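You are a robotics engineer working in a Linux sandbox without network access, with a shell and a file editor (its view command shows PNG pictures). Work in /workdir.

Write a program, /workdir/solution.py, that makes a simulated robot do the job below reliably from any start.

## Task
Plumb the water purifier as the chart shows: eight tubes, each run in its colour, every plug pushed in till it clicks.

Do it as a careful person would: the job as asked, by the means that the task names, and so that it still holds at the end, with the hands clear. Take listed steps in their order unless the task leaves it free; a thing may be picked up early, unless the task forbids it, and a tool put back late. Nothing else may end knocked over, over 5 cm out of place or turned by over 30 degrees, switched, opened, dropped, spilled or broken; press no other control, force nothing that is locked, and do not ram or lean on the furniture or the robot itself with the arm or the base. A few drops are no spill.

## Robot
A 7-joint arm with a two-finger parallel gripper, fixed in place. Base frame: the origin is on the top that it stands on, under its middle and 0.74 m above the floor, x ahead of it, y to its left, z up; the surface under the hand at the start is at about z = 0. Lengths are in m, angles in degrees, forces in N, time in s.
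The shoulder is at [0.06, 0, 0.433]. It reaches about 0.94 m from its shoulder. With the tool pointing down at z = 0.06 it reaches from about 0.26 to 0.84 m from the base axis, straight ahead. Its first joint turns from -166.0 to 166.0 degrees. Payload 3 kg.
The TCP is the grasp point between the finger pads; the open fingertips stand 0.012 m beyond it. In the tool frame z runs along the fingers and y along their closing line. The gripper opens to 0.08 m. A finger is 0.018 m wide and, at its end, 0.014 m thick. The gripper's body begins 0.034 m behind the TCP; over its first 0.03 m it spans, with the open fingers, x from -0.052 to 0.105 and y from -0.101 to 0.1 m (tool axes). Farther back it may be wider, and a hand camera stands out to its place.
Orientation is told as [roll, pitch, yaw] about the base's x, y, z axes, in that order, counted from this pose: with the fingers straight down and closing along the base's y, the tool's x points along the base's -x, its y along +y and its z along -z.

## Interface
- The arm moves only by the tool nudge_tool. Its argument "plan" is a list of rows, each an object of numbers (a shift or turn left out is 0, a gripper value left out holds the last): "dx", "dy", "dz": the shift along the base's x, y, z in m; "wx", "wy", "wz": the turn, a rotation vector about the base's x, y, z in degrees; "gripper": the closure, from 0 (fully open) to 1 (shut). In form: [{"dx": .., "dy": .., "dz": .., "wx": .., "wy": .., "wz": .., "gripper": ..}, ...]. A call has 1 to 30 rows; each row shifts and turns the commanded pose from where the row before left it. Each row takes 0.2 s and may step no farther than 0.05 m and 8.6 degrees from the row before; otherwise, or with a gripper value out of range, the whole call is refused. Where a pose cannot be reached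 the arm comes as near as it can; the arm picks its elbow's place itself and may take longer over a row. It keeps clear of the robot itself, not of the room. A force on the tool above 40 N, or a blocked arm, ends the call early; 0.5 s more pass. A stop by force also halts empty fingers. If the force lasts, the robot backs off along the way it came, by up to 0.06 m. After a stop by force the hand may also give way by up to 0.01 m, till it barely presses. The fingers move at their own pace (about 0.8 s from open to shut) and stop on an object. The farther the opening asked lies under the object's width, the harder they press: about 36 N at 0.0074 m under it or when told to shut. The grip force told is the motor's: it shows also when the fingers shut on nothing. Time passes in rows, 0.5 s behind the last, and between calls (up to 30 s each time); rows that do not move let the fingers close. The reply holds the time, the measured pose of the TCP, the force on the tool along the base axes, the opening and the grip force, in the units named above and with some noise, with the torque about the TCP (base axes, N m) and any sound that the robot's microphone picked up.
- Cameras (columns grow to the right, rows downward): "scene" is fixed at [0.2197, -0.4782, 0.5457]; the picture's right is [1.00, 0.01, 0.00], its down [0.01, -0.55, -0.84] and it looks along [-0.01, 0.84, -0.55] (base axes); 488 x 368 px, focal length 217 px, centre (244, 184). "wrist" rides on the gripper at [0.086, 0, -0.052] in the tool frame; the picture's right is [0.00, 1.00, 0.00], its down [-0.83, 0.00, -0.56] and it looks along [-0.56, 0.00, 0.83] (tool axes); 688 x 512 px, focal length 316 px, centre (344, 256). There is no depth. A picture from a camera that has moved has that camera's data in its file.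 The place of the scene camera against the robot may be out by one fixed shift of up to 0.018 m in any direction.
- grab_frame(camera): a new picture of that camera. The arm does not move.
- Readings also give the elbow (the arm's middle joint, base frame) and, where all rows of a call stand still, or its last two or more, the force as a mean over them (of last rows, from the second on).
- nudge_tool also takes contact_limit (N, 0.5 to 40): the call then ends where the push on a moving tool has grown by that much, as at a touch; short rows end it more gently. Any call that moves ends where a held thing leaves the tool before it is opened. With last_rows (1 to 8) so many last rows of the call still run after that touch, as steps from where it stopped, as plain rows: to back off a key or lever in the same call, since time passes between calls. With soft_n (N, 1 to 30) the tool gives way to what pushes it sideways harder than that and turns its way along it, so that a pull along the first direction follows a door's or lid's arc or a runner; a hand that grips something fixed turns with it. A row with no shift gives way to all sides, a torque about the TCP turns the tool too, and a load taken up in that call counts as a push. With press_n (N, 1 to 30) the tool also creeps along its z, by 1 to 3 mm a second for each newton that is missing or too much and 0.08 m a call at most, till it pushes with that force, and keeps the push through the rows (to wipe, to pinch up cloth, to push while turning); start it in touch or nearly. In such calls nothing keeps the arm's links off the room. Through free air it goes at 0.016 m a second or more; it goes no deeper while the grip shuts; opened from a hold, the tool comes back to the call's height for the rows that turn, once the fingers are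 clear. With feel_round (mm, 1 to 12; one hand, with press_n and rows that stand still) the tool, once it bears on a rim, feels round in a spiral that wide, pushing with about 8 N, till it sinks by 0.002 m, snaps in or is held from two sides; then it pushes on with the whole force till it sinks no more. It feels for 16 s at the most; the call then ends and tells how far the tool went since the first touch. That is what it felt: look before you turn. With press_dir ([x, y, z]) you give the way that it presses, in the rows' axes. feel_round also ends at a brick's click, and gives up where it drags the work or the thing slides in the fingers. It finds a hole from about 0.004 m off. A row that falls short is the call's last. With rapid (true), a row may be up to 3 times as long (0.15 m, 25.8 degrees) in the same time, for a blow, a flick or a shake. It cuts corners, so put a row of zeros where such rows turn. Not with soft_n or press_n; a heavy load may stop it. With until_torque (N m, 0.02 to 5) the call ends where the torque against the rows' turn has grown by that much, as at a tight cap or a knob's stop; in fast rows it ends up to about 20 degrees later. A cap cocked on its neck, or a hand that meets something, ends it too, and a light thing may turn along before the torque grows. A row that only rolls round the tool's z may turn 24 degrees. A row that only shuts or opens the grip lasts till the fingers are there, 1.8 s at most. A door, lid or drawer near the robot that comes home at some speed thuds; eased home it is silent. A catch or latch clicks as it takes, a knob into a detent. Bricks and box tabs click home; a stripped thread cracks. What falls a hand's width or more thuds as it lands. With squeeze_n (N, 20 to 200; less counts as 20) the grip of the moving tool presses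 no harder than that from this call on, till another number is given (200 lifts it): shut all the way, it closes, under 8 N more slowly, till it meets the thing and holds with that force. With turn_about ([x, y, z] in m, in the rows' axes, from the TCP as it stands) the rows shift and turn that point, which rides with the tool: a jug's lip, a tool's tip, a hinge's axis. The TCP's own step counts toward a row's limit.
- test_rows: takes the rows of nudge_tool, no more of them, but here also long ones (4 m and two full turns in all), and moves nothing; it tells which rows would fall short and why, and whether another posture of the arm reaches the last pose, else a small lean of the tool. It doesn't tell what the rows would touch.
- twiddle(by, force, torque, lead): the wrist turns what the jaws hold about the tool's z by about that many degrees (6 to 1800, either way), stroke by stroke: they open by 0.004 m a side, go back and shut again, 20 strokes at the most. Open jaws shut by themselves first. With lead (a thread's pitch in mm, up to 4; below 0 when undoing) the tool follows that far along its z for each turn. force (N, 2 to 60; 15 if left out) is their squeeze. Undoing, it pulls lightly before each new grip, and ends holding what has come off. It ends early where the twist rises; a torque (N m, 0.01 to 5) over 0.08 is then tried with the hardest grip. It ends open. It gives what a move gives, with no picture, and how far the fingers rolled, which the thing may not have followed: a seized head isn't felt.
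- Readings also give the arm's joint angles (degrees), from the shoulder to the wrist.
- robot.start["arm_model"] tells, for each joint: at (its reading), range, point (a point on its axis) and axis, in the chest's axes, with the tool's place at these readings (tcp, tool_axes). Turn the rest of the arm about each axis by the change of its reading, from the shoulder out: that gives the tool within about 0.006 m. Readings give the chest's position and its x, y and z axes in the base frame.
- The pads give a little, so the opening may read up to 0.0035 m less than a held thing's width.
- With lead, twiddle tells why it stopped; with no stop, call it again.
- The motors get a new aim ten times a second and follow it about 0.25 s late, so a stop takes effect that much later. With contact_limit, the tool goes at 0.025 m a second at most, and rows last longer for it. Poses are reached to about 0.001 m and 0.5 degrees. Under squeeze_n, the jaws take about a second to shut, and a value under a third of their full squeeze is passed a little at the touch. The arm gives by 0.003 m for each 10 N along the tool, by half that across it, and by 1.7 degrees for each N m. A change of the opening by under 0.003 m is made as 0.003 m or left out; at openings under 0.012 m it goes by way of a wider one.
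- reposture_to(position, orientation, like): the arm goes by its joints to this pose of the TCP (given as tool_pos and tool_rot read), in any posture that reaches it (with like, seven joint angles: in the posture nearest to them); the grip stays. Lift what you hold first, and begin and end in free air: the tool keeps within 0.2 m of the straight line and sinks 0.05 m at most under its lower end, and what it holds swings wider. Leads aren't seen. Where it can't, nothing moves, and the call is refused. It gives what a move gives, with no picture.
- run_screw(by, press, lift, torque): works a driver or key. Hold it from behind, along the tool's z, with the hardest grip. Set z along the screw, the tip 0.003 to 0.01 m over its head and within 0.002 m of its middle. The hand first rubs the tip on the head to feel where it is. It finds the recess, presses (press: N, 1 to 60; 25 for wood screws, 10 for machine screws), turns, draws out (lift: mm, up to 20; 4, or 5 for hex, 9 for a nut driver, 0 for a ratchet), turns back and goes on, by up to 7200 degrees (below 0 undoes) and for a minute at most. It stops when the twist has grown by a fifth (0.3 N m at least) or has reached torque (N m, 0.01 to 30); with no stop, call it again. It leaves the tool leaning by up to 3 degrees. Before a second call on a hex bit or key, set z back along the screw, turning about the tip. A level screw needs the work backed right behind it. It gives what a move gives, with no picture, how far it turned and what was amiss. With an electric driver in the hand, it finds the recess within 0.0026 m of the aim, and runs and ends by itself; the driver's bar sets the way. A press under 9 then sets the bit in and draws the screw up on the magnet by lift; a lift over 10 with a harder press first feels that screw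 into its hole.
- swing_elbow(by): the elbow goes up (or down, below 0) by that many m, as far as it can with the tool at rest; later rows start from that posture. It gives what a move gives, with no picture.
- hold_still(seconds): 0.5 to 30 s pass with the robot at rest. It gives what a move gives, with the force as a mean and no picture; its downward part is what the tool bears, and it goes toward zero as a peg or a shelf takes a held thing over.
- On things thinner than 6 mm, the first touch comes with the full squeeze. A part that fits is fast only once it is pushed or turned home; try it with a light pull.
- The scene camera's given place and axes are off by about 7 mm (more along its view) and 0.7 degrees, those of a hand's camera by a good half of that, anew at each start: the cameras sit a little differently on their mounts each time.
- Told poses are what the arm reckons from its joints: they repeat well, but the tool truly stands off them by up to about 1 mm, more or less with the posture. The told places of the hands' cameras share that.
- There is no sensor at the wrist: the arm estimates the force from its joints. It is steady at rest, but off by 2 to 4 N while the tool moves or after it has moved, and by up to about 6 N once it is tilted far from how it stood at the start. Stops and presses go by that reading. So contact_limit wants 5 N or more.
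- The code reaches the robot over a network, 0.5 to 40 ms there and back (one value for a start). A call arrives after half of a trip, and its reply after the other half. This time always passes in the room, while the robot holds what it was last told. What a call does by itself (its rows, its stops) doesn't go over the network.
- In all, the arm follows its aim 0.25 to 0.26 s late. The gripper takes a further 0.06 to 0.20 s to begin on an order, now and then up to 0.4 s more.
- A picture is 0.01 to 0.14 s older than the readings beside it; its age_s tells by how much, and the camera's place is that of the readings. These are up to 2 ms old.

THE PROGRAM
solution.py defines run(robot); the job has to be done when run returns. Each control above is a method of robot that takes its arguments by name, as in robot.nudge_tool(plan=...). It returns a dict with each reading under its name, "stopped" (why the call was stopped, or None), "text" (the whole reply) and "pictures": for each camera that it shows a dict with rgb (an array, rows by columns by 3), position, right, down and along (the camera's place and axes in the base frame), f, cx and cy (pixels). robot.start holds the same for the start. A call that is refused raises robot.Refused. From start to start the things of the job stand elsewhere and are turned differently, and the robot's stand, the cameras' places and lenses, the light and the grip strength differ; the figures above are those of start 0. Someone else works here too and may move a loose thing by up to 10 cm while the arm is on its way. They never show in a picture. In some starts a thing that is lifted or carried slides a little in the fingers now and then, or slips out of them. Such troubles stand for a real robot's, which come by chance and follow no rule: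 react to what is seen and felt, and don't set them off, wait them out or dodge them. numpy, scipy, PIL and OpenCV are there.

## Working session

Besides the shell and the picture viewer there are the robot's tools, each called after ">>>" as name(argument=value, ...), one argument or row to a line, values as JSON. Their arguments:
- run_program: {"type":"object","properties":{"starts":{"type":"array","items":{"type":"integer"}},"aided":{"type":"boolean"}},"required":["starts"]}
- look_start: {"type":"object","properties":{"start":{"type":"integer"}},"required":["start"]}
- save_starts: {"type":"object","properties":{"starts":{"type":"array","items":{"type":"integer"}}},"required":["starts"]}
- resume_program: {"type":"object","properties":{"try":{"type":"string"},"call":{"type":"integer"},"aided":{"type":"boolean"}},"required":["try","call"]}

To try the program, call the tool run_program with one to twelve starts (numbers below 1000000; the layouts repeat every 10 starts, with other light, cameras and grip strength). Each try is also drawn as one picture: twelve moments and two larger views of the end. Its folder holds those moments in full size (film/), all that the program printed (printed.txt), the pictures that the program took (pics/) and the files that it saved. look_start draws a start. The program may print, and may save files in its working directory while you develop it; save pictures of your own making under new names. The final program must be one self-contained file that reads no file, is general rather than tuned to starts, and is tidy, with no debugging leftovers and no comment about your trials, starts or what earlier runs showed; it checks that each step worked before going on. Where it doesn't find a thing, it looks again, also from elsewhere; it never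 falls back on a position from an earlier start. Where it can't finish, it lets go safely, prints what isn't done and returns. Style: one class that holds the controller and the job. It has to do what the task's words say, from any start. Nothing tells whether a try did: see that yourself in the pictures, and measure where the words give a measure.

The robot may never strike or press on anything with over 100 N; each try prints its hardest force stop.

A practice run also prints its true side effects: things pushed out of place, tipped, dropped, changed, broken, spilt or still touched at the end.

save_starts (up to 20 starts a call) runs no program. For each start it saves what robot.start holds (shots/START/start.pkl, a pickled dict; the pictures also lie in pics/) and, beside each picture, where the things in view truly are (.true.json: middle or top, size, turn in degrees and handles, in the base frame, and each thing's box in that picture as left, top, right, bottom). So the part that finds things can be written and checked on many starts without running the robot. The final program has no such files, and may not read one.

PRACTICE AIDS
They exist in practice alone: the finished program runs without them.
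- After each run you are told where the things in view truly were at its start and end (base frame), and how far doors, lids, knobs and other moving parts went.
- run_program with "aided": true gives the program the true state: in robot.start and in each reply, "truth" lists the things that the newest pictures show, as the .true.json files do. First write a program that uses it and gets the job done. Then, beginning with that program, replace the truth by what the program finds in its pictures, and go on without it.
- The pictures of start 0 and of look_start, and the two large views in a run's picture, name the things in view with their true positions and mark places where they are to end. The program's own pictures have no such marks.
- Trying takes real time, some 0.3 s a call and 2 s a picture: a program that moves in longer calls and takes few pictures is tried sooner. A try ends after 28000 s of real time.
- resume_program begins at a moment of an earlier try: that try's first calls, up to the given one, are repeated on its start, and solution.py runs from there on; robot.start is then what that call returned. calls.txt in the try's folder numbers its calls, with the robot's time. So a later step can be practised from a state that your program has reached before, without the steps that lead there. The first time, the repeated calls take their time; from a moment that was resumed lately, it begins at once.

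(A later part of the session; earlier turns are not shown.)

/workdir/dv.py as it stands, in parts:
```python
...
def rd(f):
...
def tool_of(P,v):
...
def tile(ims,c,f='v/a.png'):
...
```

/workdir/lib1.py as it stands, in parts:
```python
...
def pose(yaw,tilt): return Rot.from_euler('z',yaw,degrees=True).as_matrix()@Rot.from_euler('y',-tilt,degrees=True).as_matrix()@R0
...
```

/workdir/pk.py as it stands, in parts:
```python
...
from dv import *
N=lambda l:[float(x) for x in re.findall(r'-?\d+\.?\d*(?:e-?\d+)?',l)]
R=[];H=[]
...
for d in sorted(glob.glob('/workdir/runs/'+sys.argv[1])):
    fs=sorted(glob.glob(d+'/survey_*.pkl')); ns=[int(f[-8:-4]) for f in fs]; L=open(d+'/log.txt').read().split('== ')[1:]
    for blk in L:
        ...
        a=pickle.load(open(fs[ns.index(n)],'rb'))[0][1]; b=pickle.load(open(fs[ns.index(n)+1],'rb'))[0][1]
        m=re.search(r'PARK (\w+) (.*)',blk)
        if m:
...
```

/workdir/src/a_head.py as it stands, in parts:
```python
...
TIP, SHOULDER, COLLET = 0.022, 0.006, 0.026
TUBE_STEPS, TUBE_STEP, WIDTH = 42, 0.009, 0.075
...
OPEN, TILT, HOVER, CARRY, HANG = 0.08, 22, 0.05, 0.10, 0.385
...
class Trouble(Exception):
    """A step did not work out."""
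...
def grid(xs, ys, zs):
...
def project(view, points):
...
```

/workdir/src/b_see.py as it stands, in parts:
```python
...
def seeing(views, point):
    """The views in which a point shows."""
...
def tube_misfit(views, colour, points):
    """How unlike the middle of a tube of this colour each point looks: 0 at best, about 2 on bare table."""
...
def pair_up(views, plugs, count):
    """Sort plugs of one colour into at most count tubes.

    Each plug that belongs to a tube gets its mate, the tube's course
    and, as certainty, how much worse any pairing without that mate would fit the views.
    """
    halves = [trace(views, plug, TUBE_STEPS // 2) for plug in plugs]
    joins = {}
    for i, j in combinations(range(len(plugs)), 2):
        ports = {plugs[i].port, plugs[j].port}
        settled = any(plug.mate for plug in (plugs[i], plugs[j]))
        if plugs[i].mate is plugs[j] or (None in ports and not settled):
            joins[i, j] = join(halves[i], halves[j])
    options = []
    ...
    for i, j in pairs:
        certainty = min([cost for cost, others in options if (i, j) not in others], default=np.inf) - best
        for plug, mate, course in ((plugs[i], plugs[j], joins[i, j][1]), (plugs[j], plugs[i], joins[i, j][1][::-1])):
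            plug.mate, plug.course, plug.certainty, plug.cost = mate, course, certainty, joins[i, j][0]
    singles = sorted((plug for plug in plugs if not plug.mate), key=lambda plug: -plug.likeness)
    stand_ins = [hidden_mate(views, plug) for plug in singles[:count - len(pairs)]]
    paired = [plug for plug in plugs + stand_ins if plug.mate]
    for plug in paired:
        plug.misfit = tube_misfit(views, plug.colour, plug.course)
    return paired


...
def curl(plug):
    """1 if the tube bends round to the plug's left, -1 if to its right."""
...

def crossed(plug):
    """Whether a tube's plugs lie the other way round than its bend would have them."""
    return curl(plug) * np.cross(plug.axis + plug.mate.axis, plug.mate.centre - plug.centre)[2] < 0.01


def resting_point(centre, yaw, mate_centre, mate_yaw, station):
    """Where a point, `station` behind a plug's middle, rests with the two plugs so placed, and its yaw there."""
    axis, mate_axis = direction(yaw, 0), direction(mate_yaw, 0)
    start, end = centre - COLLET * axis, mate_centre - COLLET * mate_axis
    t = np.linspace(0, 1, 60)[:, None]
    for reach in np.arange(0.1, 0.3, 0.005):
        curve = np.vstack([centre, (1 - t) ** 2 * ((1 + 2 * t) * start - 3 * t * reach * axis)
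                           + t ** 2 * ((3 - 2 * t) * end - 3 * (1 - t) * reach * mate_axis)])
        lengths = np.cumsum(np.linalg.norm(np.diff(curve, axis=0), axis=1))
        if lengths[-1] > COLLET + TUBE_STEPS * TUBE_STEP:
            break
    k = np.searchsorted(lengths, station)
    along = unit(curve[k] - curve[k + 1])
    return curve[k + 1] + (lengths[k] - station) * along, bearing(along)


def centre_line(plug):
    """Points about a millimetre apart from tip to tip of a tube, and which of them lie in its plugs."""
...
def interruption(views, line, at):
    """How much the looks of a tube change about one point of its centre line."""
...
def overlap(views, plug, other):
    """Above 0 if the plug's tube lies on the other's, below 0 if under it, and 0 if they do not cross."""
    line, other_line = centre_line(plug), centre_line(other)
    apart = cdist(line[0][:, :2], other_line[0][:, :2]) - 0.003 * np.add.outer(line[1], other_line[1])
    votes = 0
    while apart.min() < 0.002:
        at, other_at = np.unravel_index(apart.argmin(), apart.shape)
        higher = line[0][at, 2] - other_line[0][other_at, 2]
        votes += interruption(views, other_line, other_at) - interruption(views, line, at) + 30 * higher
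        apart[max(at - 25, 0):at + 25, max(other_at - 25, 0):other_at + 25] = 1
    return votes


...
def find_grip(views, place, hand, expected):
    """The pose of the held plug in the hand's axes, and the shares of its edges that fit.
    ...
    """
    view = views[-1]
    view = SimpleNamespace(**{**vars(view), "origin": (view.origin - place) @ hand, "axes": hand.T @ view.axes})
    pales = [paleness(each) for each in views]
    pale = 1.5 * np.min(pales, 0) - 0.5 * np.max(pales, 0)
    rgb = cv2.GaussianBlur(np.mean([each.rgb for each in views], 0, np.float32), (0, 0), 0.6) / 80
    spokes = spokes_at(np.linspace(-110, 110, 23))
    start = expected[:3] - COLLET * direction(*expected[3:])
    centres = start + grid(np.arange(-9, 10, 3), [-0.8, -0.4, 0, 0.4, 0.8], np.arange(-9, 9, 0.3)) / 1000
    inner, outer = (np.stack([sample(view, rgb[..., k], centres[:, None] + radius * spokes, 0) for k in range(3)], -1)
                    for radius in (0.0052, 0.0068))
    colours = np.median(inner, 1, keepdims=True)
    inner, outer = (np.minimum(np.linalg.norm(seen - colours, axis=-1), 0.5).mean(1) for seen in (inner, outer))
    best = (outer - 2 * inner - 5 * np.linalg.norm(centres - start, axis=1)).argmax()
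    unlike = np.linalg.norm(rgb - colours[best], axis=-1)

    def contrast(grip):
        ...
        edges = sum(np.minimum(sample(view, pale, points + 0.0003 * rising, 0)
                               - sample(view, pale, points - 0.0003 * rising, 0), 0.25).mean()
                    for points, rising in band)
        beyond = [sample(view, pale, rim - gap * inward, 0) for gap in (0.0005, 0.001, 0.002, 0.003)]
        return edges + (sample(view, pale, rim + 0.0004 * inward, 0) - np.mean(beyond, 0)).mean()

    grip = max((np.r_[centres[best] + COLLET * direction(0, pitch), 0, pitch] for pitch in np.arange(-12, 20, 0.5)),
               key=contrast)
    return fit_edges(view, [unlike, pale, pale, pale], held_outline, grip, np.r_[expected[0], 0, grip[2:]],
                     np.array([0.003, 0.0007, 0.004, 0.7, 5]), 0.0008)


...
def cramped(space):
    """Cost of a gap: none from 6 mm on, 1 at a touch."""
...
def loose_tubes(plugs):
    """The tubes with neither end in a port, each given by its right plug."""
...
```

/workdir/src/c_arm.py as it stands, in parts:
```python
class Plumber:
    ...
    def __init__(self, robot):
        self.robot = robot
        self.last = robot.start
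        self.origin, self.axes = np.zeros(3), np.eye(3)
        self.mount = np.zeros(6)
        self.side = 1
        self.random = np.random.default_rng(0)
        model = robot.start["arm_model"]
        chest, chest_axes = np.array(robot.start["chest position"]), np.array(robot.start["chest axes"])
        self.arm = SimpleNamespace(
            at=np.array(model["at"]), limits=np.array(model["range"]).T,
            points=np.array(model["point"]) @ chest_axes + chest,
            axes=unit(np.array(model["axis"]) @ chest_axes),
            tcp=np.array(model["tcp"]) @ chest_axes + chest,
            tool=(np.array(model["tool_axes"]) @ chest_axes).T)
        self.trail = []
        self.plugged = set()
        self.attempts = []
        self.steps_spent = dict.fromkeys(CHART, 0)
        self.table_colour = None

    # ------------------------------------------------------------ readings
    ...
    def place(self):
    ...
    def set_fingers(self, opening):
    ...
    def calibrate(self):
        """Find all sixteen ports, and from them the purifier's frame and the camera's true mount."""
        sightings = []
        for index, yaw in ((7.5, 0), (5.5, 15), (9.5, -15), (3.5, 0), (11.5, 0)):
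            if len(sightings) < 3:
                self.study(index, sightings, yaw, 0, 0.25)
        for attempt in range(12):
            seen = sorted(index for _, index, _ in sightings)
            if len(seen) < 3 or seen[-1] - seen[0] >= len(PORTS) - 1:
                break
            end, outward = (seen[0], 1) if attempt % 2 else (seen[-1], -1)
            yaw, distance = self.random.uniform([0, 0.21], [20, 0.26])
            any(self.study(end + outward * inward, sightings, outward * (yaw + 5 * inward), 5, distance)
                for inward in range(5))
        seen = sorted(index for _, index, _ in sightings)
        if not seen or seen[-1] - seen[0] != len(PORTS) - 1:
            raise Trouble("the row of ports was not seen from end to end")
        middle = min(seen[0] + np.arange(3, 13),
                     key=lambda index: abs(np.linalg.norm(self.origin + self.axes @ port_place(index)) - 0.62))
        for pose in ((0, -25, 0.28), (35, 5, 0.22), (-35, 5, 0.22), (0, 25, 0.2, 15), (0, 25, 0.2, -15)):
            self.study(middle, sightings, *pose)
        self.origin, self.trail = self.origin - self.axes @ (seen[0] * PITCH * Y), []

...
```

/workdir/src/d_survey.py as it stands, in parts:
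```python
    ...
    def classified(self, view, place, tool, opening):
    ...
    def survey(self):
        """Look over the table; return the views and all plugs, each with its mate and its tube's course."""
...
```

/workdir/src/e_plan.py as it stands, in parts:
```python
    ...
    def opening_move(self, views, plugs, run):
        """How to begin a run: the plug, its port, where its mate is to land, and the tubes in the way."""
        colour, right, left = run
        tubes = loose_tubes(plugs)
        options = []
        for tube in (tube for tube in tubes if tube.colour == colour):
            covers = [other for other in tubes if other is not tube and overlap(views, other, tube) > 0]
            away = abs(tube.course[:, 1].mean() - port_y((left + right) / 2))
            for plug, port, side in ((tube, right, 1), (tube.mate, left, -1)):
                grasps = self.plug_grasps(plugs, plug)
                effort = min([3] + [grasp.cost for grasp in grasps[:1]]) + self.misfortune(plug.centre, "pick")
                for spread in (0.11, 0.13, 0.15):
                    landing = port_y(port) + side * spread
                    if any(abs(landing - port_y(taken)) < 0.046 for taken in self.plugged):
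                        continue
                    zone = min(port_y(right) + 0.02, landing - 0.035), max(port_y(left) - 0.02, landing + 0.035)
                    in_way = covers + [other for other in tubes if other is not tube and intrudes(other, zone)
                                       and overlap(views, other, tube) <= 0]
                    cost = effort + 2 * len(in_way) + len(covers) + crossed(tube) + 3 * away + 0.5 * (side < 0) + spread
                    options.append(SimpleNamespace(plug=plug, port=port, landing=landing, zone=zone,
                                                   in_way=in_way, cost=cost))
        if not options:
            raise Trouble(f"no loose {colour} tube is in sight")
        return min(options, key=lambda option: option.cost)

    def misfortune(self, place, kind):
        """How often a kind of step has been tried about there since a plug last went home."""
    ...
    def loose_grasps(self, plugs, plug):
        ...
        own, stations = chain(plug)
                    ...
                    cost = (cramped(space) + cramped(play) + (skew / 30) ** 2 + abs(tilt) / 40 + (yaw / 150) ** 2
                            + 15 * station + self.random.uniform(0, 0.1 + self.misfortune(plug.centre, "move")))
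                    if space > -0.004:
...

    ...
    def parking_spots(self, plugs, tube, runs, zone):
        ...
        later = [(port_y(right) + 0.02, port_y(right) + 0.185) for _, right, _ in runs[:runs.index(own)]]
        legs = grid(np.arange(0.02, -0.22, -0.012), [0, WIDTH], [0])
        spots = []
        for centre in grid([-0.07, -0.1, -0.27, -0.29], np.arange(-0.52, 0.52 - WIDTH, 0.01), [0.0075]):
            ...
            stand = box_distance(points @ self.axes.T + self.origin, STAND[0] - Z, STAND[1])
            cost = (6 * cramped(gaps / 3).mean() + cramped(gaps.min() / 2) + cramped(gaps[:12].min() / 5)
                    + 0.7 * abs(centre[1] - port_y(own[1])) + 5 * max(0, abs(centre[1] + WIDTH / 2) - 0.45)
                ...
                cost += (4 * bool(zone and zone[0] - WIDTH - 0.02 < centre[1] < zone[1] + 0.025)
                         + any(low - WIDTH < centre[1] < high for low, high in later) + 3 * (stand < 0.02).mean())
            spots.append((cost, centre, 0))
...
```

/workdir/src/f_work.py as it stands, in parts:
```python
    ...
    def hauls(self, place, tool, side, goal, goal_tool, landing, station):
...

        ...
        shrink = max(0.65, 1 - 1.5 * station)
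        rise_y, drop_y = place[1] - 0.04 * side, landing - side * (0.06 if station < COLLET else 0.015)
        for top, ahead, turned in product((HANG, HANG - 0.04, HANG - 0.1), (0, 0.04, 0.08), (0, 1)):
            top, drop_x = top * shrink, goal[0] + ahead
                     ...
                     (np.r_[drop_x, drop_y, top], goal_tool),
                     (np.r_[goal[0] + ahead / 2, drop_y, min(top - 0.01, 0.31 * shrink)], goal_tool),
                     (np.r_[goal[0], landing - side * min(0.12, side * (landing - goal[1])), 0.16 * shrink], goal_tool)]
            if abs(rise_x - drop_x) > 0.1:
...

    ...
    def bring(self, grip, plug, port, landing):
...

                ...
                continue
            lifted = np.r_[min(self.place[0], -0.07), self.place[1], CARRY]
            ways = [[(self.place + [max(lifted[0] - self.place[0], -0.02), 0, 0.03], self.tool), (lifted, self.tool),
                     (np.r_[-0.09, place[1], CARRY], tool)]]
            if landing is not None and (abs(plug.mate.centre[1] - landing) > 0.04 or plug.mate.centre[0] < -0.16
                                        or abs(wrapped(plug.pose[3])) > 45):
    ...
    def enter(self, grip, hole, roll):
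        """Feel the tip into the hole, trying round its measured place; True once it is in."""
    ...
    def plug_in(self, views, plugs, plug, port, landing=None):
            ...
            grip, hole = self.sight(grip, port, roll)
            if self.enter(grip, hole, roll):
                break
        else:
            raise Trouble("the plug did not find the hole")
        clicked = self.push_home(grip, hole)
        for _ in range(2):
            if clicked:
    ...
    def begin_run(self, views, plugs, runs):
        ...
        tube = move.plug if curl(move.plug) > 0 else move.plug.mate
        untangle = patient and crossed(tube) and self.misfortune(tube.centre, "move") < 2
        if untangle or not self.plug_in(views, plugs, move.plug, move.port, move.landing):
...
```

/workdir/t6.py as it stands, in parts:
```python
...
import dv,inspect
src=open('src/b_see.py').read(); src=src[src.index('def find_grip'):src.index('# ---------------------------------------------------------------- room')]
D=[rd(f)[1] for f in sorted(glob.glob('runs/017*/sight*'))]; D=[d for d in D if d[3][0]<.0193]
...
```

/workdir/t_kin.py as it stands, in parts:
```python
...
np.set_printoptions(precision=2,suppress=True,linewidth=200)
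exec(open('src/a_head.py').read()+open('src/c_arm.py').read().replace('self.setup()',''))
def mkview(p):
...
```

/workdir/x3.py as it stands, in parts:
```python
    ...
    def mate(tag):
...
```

View /workdir/v/a.png

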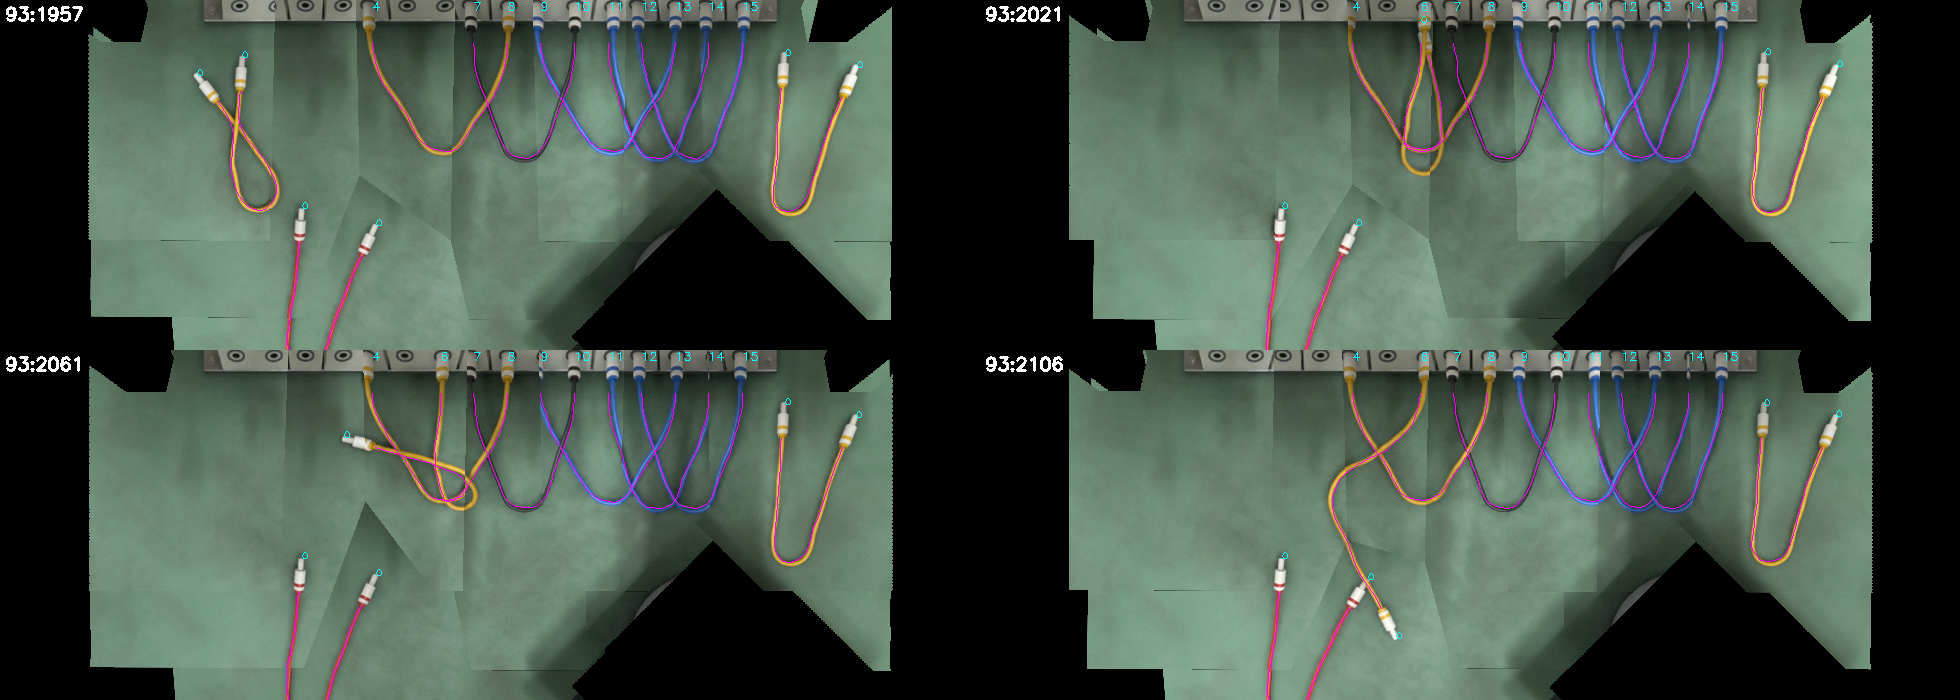

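```bash
cd /workdir && cat > t28.py <<'E'
from dv import *
ims=[]
for f,c,y in (('93:1957','yellow',.36),('92:1312','red',.3),('91:1154','yellow',.3),('93:1507','yellow',.37)):
    P,(V,pl)=rd(f'runs/032_start{f.split(":")[0]}/survey_{int(f.split(":")[1]):04d}.pkl')
    for v in V: p,R=tool_of(P,v); P.classified(v,p,R,.08)
    t=min((t for t in loose_tubes(pl) if t.colour==c),key=lambda t:abs(t.centre[1]-y)); print(f,t.pose,t.mate.pose,crossed(t),round(t.cost,1))
    P.sweep=lambda:V; P.look_back=lambda *a:False; V,pl2=P.survey(); u=min((t for t in loose_tubes(pl2) if t.colour==c),key=lambda q:abs(q.centre[1]-t.centre[1])); print('  new',u.pose,crossed(u),round(u.cost,1))
    m=t.course.mean(0); v=min(seeing(V,m),key=lambda v:np.linalg.norm(project(v,m)-[344,200])); im=cv2.resize(v.rgb[...,::-1],None,fx=2,fy=2)
    for q,col in ((t.course,(255,0,255)),(u.course+[0,.0,0],(255,0,0))): cv2.polylines(im,[(2*project(v,q)+.5).astype(np.int32)],False,col,1)
    cx,cy=np.clip(2*project(v,m),(200,300),(1176,724)).astype(int); ims.append(im[cy-300:cy+300,cx-200:cx+200])
tile(ims,4)
E
python3 t28.py
```

```text
93:1957 [-0.074  0.356  0.008 -2.051 -3.263] [-0.094  0.406  0.01  39.091  6.075] False 12.2
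  new [-0.095  0.407  0.009 39.964  4.002] True 8.8
92:1312 [-0.27  -0.079  0.008  2.749  2.301] [-0.281 -0.007  0.008 13.24   3.02 ] False 12.7
  new [-0.27  -0.079  0.008  2.989  3.369] False 10.9
91:1154 [-0.099  0.277  0.008  1.757  1.977] [-0.128  0.341  0.008 48.265  2.08 ] False 15.0
  new [-0.128  0.341  0.008 48.069  2.787] True 10.0
93:1507 [-0.095  0.407  0.009 39.431  4.926] [-0.073  0.356  0.008 -2.508 -1.086] True 11.4
  new [-0.095  0.407  0.009 39.434  5.519] True 9.2
```

View /workdir/v/a.png

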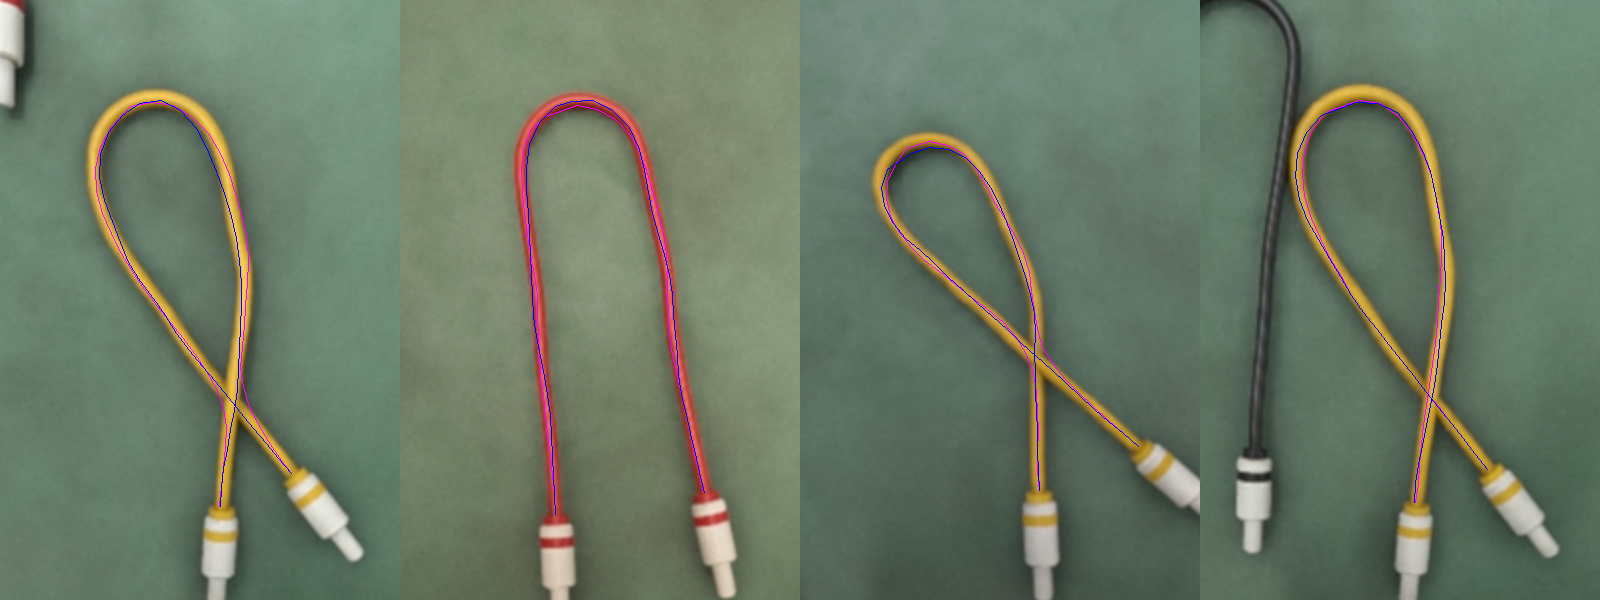

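```bash
cd /workdir && cat > t29.py <<'E'
from dv import *
import re
N=lambda l:[float(x) for x in re.findall(r'-?\d+\.?\d*(?:e-?\d+)?',l)]
ims=[]
for f,res in (('91:1693',0),('91:1738',0),('91:1786',1),('91:395',0),('91:726',0),('94:781',1),('96:2472',1),('98:428',1),('99:1116',0),('91:1642',0),('91:1101',1),('94:723',0)):
    d=f'runs/032_start{f.split(":")[0]}'; n=int(f.split(":")[1]); P,(V,pl)=rd(f'{d}/survey_{n:04d}.pkl')
    for v in V: p,R=tool_of(P,v); P.classified(v,p,R,.08)
    blk=open(d+'/log.txt').read().split(f'call {n}\n')[1]; v=N(re.search(r'PARK (\w+) (.*)',blk)[2]); t=min(pl,key=lambda q:np.linalg.norm(q.centre-v[:3]))
    line=centre_line(t); D=cdist(line[0][:200,:2],line[0][270:,:2]); a,b=np.unravel_index(D.argmin(),D.shape); b+=270
    print(f,res,'curl',curl(t),'at',a,470-b,'vote',round(interruption(V,line,b)-interruption(V,line,a),2),'dz',round(1e3*(line[0][a,2]-line[0][b,2]),1),'pitch',round(t.pose[4]),round(t.mate.pose[4]),'z',round(t.centre[2]*1e3,1),round(t.mate.centre[2]*1e3,1))
    m=line[0][a]; v=min(seeing(V,m),key=lambda v:np.linalg.norm(project(v,m)-[344,200])); im=cv2.resize(v.rgb[...,::-1],None,fx=2,fy=2,interpolation=cv2.INTER_CUBIC)
    cv2.circle(im,tuple((2*project(v,t.centre)).astype(int)),6,(255,0,255),-1)
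    cx,cy=np.clip(2*project(v,m),(130,130),(1246,844)).astype(int); c=im[cy-130:cy+180,cx-130:cx+130].copy(); cv2.putText(c,f'{f} {res}',(5,20),0,.6,(255,255,255),2); ims.append(c)
tile(ims,6)
E
python3 t29.py
```

```text
91:1693 0 curl -1.0 at 100 102 vote -0.09 dz -2.9 pitch 8 1 z 10.5 7.9
91:1738 0 curl -1.0 at 98 100 vote -0.29 dz -1.9 pitch 4 1 z 9.5 7.5
91:1786 1 curl 1.0 at 97 98 vote 0.37 dz 4.1 pitch 0 4 z 7.4 10.0
91:395 0 curl -1.0 at 112 111 vote -0.82 dz 1.8 pitch 6 -2 z 14.9 7.7
91:726 0 curl -1.0 at 122 121 vote -0.29 dz -6.7 pitch 6 2 z 10.2 8.0
94:781 1 curl -1.0 at 91 94 vote 0.31 dz 6.9 pitch -4 1 z 8.3 7.5
96:2472 1 curl -1.0 at 95 94 vote 0.25 dz 1.9 pitch 1 3 z 7.7 7.9
98:428 1 curl 1.0 at 46 74 vote 0.31 dz 1.8 pitch -3 2 z 8.6 10.3
99:1116 0 curl 1.0 at 100 101 vote -0.05 dz -8.9 pitch 3 2 z 8.1 7.7
91:1642 0 curl -1.0 at 115 113 vote -0.53 dz -0.9 pitch 9 -3 z 9.2 8.0
91:1101 1 curl -1.0 at 108 111 vote -0.21 dz -5.3 pitch 3 -2 z 8.7 7.8
94:723 0 curl 1.0 at 98 97 vote 0.5 dz 1.7 pitch 7 5 z 18.5 8.9
```

View /workdir/v/a.png

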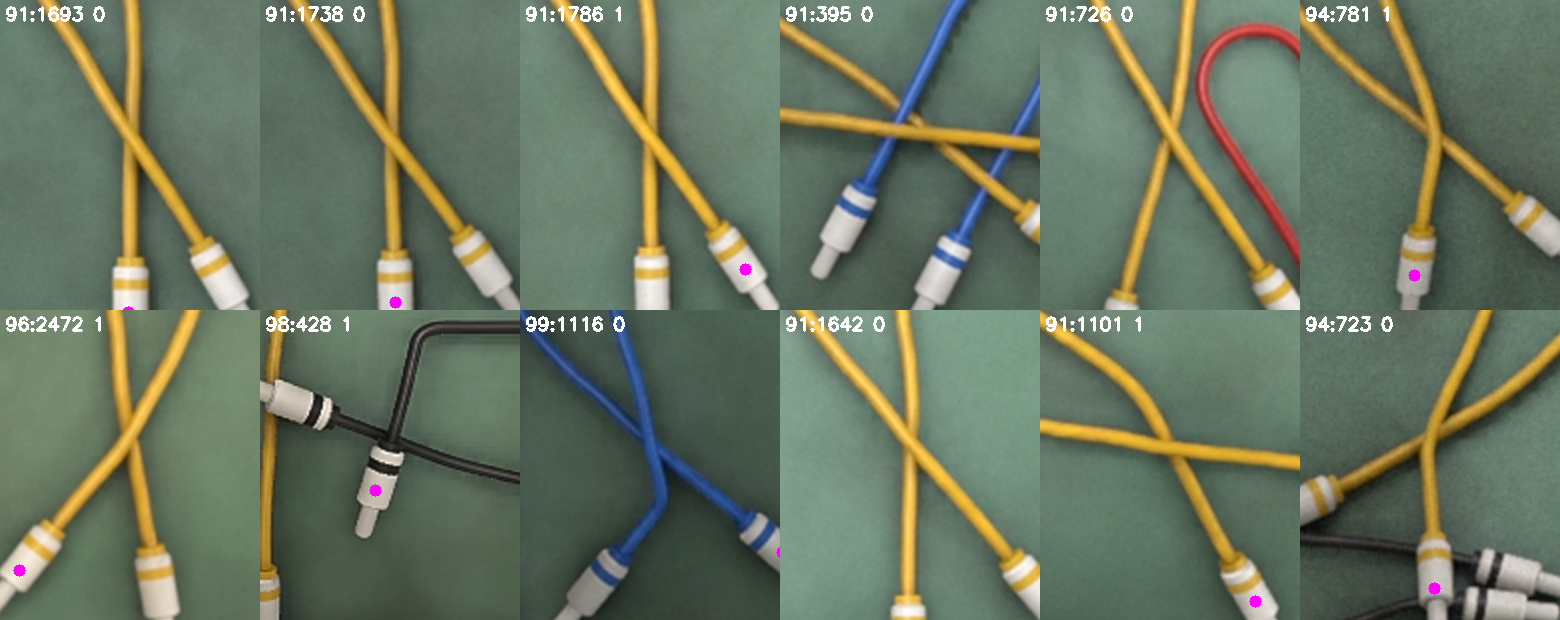

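```bash
cd /workdir && python3 - <<'E'
def sub(f,old,new,n=1):
    s=open(f).read(); assert s.count(old)==n,(f,old,s.count(old)); open(f,'w').write(s.replace(old,new))
B,C,D,E,F=('src/'+x for x in ('b_see.py','c_arm.py','d_survey.py','e_plan.py','f_work.py'))
s=open(B).read(); a=s.index('def crossed('); b=s.index('def resting_point'); open(B,'w').write(s[:a]+s[b:])
sub(B,'''        plug.misfit = tube_misfit(views, plug.colour, plug.course)
''','''        plug.misfit = tube_misfit(views, plug.colour, plug.course)
        plug.hooked = overlap(views, plug, plug.mate) < 0
''')
sub(B,'''    Each plug that belongs to a tube gets its mate, the tube's course
    and, as certainty, how much worse any pairing without that mate would fit the views.
''','''    Each plug that belongs to a tube gets its mate, the tube's course, whether its leg is hooked under the
    mate's and, as certainty, how much worse any pairing without that mate would fit the views.
''')
sub(B,'''    votes = 0
    while''','''    if other is plug.mate:
        apart = apart[:200, :200]
    votes = 0
    while''')
sub(B,"np.arange(-9, 10, 3), [-0.8, -0.4, 0, 0.4, 0.8], np.arange(-9, 9, 0.3)","np.arange(-9, 10, 3), np.arange(-3.6, 3.7, 0.4), np.arange(-9, 9, 0.3)")
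sub(B,"np.r_[expected[0], 0, grip[2:]]","np.r_[expected[0], grip[1:]]")
sub(C,"for pose in ((0, -25, 0.28), (35, 5, 0.22), (-35, 5, 0.22), (0, 25, 0.2, 15), (0, 25, 0.2, -15)):",
      "for pose in ((30, 20, 0.25), (0, 25, 0.2, 15), (0, 25, 0.2, -15), (-30, 20, 0.25)):")
sub(E,"cost = effort + 2 * len(in_way) + len(covers) + crossed(tube) + 3 * away + 0.5 * (side < 0) + spread","cost = effort + 2 * len(in_way) + len(covers) + plug.hooked + 3 * away + 0.5 * (side < 0) + spread")
sub(E,"""+ 15 * station + self.random.uniform(0, 0.1 + self.misfortune(plug.centre, "move")))""","""+ 15 * station + 2 * plug.hooked
                            + self.random.uniform(0, 0.1 + self.misfortune(plug.centre, "move")))""")
sub(E,"""        legs = grid(np.arange(0.02, -0.22, -0.012), [0, WIDTH], [0])
""","""        legs = np.vstack([grid([0.01, -0.005, -0.02, -0.035], [-0.02, 0, WIDTH, WIDTH + 0.02], [0]),
                          grid(np.arange(-0.05, -0.22, -0.012), [0, WIDTH], [0])])
""")
sub(E,"cramped(gaps[:12].min() / 5)","cramped(gaps[:16].min() / 4)")
sub(E,"+ 3 * (stand < 0.02).mean())","+ 2 * (stand.min() < 0.01))")
sub(F,"""        rise_y, drop_y = place[1] - 0.04 * side, landing - side * (0.06 if station < COLLET else 0.015)
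""","""        hang, touch, rest = (0.06, 0.31, 0.16) if station < COLLET else (-0.03, 0.25 * shrink, 0.12 * shrink)
        rise_y, drop_y = place[1] - 0.04 * side, landing - side * hang
""")
sub(F,"min(top - 0.01, 0.31 * shrink)]","min(top - 0.01, touch)]")
sub(F,"side * (landing - goal[1])), 0.16 * shrink]","side * (landing - goal[1])), rest]")
s=open(F).read(); a=s.index("            lifted = np.r_[min(self.place[0], -0.07)"); b=s.index("            if landing is not None and")
open(F,'w').write(s[:a]+'''            x, y, z = self.place
            ways = [[(np.r_[min(x, max(x - 0.02, back)), y, z + 0.03], self.tool),
                     (np.r_[min(x, back), y, height], self.tool), (np.r_[back, place[1], height], tool)]
                    for back, height in ((-0.085, CARRY), (-0.06, CARRY + 0.02))]
'''+s[b:])
sub(F,"untangle = patient and crossed(tube) and","untangle = patient and move.plug.hooked and")
sub(F,"""            if self.enter(grip, hole, roll):
                break
        else:
            raise Trouble("the plug did not find the hole")
""","""            if self.enter(grip, hole, roll):
                break
        else:
            raise Trouble("the plug did not find the hole")
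        off_middle = grip[1]
""")
sub(F,"""        self.attempts = []
        self.set_fingers(0.026)
""","""        self.attempts = []
        self.set_fingers(0.026)
        self.recentre(off_middle)
""")
s=open(C).read(); open(C,'w').write(s.rstrip('\n')+'''

    def recentre(self, offset):
        """Correct the calibration, since a held plug was seen that far to the left of the fingers' middle."""
        self.mount[3] -= 0.7 * offset
        self.origin = self.origin - 0.7 * offset * self.axes[:, 1]

''')
E
./mk.sh 50; cat > t30.py <<'E'
# re-run find_grip on saved sightings
from dv import *
import re
for d in sys.argv[1:]:
    L=[l for l in open(f'runs/{d}/log.txt') if l.startswith('sight')]; o=[]
    for f,l in zip(sorted(glob.glob(f'runs/{d}/sight_*.pkl')),L):
        P,(V,place,hand,grip,port)=rd(f); g=[np.array(x.split(),float) for x in re.findall(r'\[([^\]]*)\]',l)]
        s,sh=find_grip(V,place,hand,grip); s=s*[1e3,1e3,1e3,1,1]; dd=np.abs(s-g[2])
        o.append(f'{sh[0]:.1f}/{sh[3]:.1f}'+(f'({s[0]:.0f},{s[1]:.1f},{s[2]:.0f},{s[4]:.0f})' if dd[0]>1.5 or dd[1]>.5 or dd[2]>.7 or dd[4]>2 else ''))
    print(d,*o)
E
python3 t30.py 032_start99 032_start92 032_start94 031_start83 030_start87
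```

```text
1653 solution.py
032_start99 0.8/1.0 0.9/1.0 0.9/1.0(20,2.8,-10,2) 0.9/1.0 0.9/1.0 0.9/1.0(18,2.6,-8,4) 0.9/1.0(18,2.7,-9,1) 0.7/1.0(18,2.9,-9,0) 0.8/1.0(19,2.6,-8,2) 0.8/1.0(18,2.8,-9,1) 0.9/1.0(17,2.7,-8,-3) 0.9/1.0(18,3.0,-7,5) 0.9/1.0 0.9/1.0(20,2.6,-9,2) 1.0/1.0(20,2.7,-9,2) 0.9/1.0(15,2.6,-9,4) 0.9/0.7(18,2.4,-8,-10) 0.9/0.8 0.9/1.0(16,2.7,-9,-5) 1.0/1.0 0.9/1.0 0.8/1.0(17,2.4,-7,4) 1.0/1.0(17,2.9,-9,-2) 0.9/1.0(16,2.9,-10,-3) 0.8/1.0(17,3.1,-9,1) 0.8/0.9(18,2.7,-9,-1) 1.0/1.0(17,2.6,-8,2) 1.0/1.0(15,2.7,-12,-8) 0.9/1.0(19,2.6,-9,0) 1.0/1.0(17,2.5,-10,-5) 1.0/1.0(18,2.3,-10,-5) 1.0/1.0(18,2.9,-9,-1) 1.0/1.0(18,2.8,-8,1)
032_start92 1.0/1.0 0.9/1.0 0.9/1.0 0.8/0.7 0.9/1.0 1.0/1.0 0.7/1.0 0.8/1.0 0.9/1.0 0.9/1.0 0.8/1.0 0.9/1.0 0.8/1.0 0.9/1.0 0.9/1.0 0.6/0.5 0.5/0.5 0.5/0.2 0.7/0.9 0.8/1.0
032_start94 0.9/0.9 0.9/1.0 0.9/1.0 0.9/1.0 0.9/1.0 1.0/1.0 1.0/1.0 0.8/1.0 1.0/1.0 0.8/1.0 0.9/0.9 0.8/1.0 0.7/1.0 0.8/1.0 0.8/1.0 0.9/1.0 0.9/1.0
031_start83 0.8/1.0 0.9/1.0 0.9/1.0 0.7/0.8 0.9/0.9 0.9/0.6
030_start87 0.8/1.0 0.9/1.0 0.9/1.0 0.8/1.0 0.9/1.0 0.9/1.0 0.9/1.0 0.9/1.0 0.7/1.0 0.9/1.0 0.9/1.0 0.9/1.0 0.9/1.0 1.0/1.0 0.9/1.0 0.9/1.0 1.0/1.0 0.9/1.0 0.9/1.0
```

```bash
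cd /workdir && sed -n '/call 528/,/call 561/p;/call 736/,/call 771/p' runs/032_start96/log.txt | cut -c1-150; python3 tr.py 032_start96 536 546 | cut -c1-140;  sed -n '/call 311/,$p' runs/031_start83/log.txt | cut -c1-150
```

```text
== blue => 14 found 16 cert 133 like 0.96 t 784.1 call 528
PARK yellow [ -0.115  -0.116   0.013 159.385 -25.621] st 0.008 g 0.2 to [-0.1   0.21] c 0.2 top 0.38 0.5
down [ 0.6 -0.7  8.1] True
TROUBLE something was under the hand
== blue => 14 found 16 cert 113 like 0.87 t 842.7 call 561
== blue => 14 found 16 cert 135 like 0.97 t 1095.0 call 736
PARK yellow [ -0.12   -0.112   0.011 134.554 -18.298] st 0.008 g 1.2 to [-0.07   0.285] c 0.2 top 0.38 1
down [-0.2 -0.8  9.8] True
TROUBLE something was under the hand
== blue => 14 found 16 cert 132 like 0.95 t 1167.8 call 771
536 [ 0. 0. 40.] > [-108.4 -118.5 68. ] [-21. -0. 0.] F[ 1. -1. 1.] 
537 like[ 71 47 -67 159 89 54 -12] > [-108.1 -118.1 120.1] [-20. -12. 0.] F[ 1. 0. -0.] 
538 like[ 51 49 -82 161 60 66 -38] > [-109.8 -277.3 174.1] [ -8. -25. -1.] F[ 1. 1. -0.] 
539 like[ 40 63 -88 160 60 72 -65] > [-110. -383.3 210.2] [ 0. -22. 0.] F[-0. 1. -1.] 
540 [0. 0. 0.] g0.00 > [-110. -383.2 210.3] [ 0. -22. 0.] F[-1. 1. -1.] 
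542 like[ 64 60 -88 160 55 86 -41] > [-140.7 -240.3 209.7] [ -0. -35. -0.] F[ 1. -2. 1.] 
544 like[ 82 59 -90 157 67 82 -24] > [-110. -121.3 209.8] [ 0. -22. 0.] F[ 0. -1. 1.] 
546 like[ 80 52 -82 144 65 91 -8] > [-140.2 -5.3 210.1] [ -0. -35. -0.] F[-0. -1. 0.] 
== blue => 14 found 16 cert 100 like 0.78 t 513.4 call 311
refused 314 [ 73.  63. -49. 169. 141.  32. -30.] [ 0.229 -0.186  0.12 ] [  0. -26. -78.]
refused 316 [ 73.  63. -49. 169. 141.  32. -30.] [ 0.229 -0.186  0.12 ] [  0. -26. -78.]
refused 318 [ 73.  63. -49. 169. 141.  32. -30.] [ 0.229 -0.186  0.12 ] [  0. -26. -78.]
relook [ -0.093  -0.295   0.015 306.797   9.6  ] [ 0.2  1.1 -2.2 -0.1 -8.5] 0.49
grasp 0.56 0.0348 skew 10 tilt 20
down [ 0.2 -0.1  1.9] False
bring 0 top 0.1
sight [ 0.6  0.4 -0.3] [1.  0.5 0.4] [ 19.6   1.1 -12.6  -0.7  -7.5] [0.7 0.9 0.2 0.7] diff [  1.3   1.1  -3.8  -0.7 -10.6]
sight [ 0.1  0.4 -0.2] [1.  0.7 0.6] [ 18.5   1.7 -12.    0.   -7.1] [0.9 0.6 0.1 0.8] diff [-1.1  0.6  0.6  0.7  0.4]
enter 0 0 0.0 [-1.8 -1.1 -0.1]
enter 0 1.2 -0.1 [-2.6 -1.6 -0.3]
enter 0 -1.2 0.0 [-1.5 -0.9  1.3]
enter 1.2 0 -0.1 [-2.1 -0.4  0.9]
enter -1.2 0 -0.0 [-2.9 -0.2  0.4]
sight [ 0.2  0.7 -0.1] [1.  0.8 0.7] [ 18.6   1.8 -13.2   0.6  -9.8] [0.9 0.2 0.1 0.7] diff [ 0.1  0.1 -1.2  0.6 -2.6]
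TROUBLE the plug does not sit well in the hand
```

```bash
cd /workdir && ls && wc -l src/*.py solution.py && cat mk.sh
```

```text
dv.py
fake.py
kin.py
kin2.py
lg.py
lib0.py
lib1.py
mk.sh
mkx.py
mo.py
mont.py
old
pics
pk.py
plotk.py
pm.py
ports.py
runs
sc.py
shots
solution.py
src
st.py
start0
t1.py
t10.py
t11.py
t12.py
t13.py
t14.py
t15.py
t16.py
t17.py
t18.py
t19.py
t2.py
t20.py
t20b.py
t21.py
t22.py
t23.py
t24.py
t25.py
t26.py
t27.py
t28.py
t29.py
t3.py
t30.py
t4.py
t5.py
t5b.py
t6.py
t7.py
t8.py
t9.py
t_kin.py
t_kin2.py
t_kin3.py
t_kin4.py
t_rows.py
tr.py
tri.py
v
x1.py
x2.py
x3.py
x4.py
   218 src/a_head.py
   463 src/b_see.py
   390 src/c_arm.py
    92 src/d_survey.py
   138 src/e_plan.py
   313 src/f_work.py
    38 src/z_dev.py
    16 src/z_exp.py
  1653 solution.py
  3321 total
#!/bin/bash
cd /workdir; (cat src/[a-m]_*.py src/z_dev.py; echo "STEPS = ${1:-30}") > solution.py; python3 -c "import ast;ast.parse(open('solution.py').read())" && python3 -m pyflakes solution.py 2>/dev/null | head; wc -l solution.py
```

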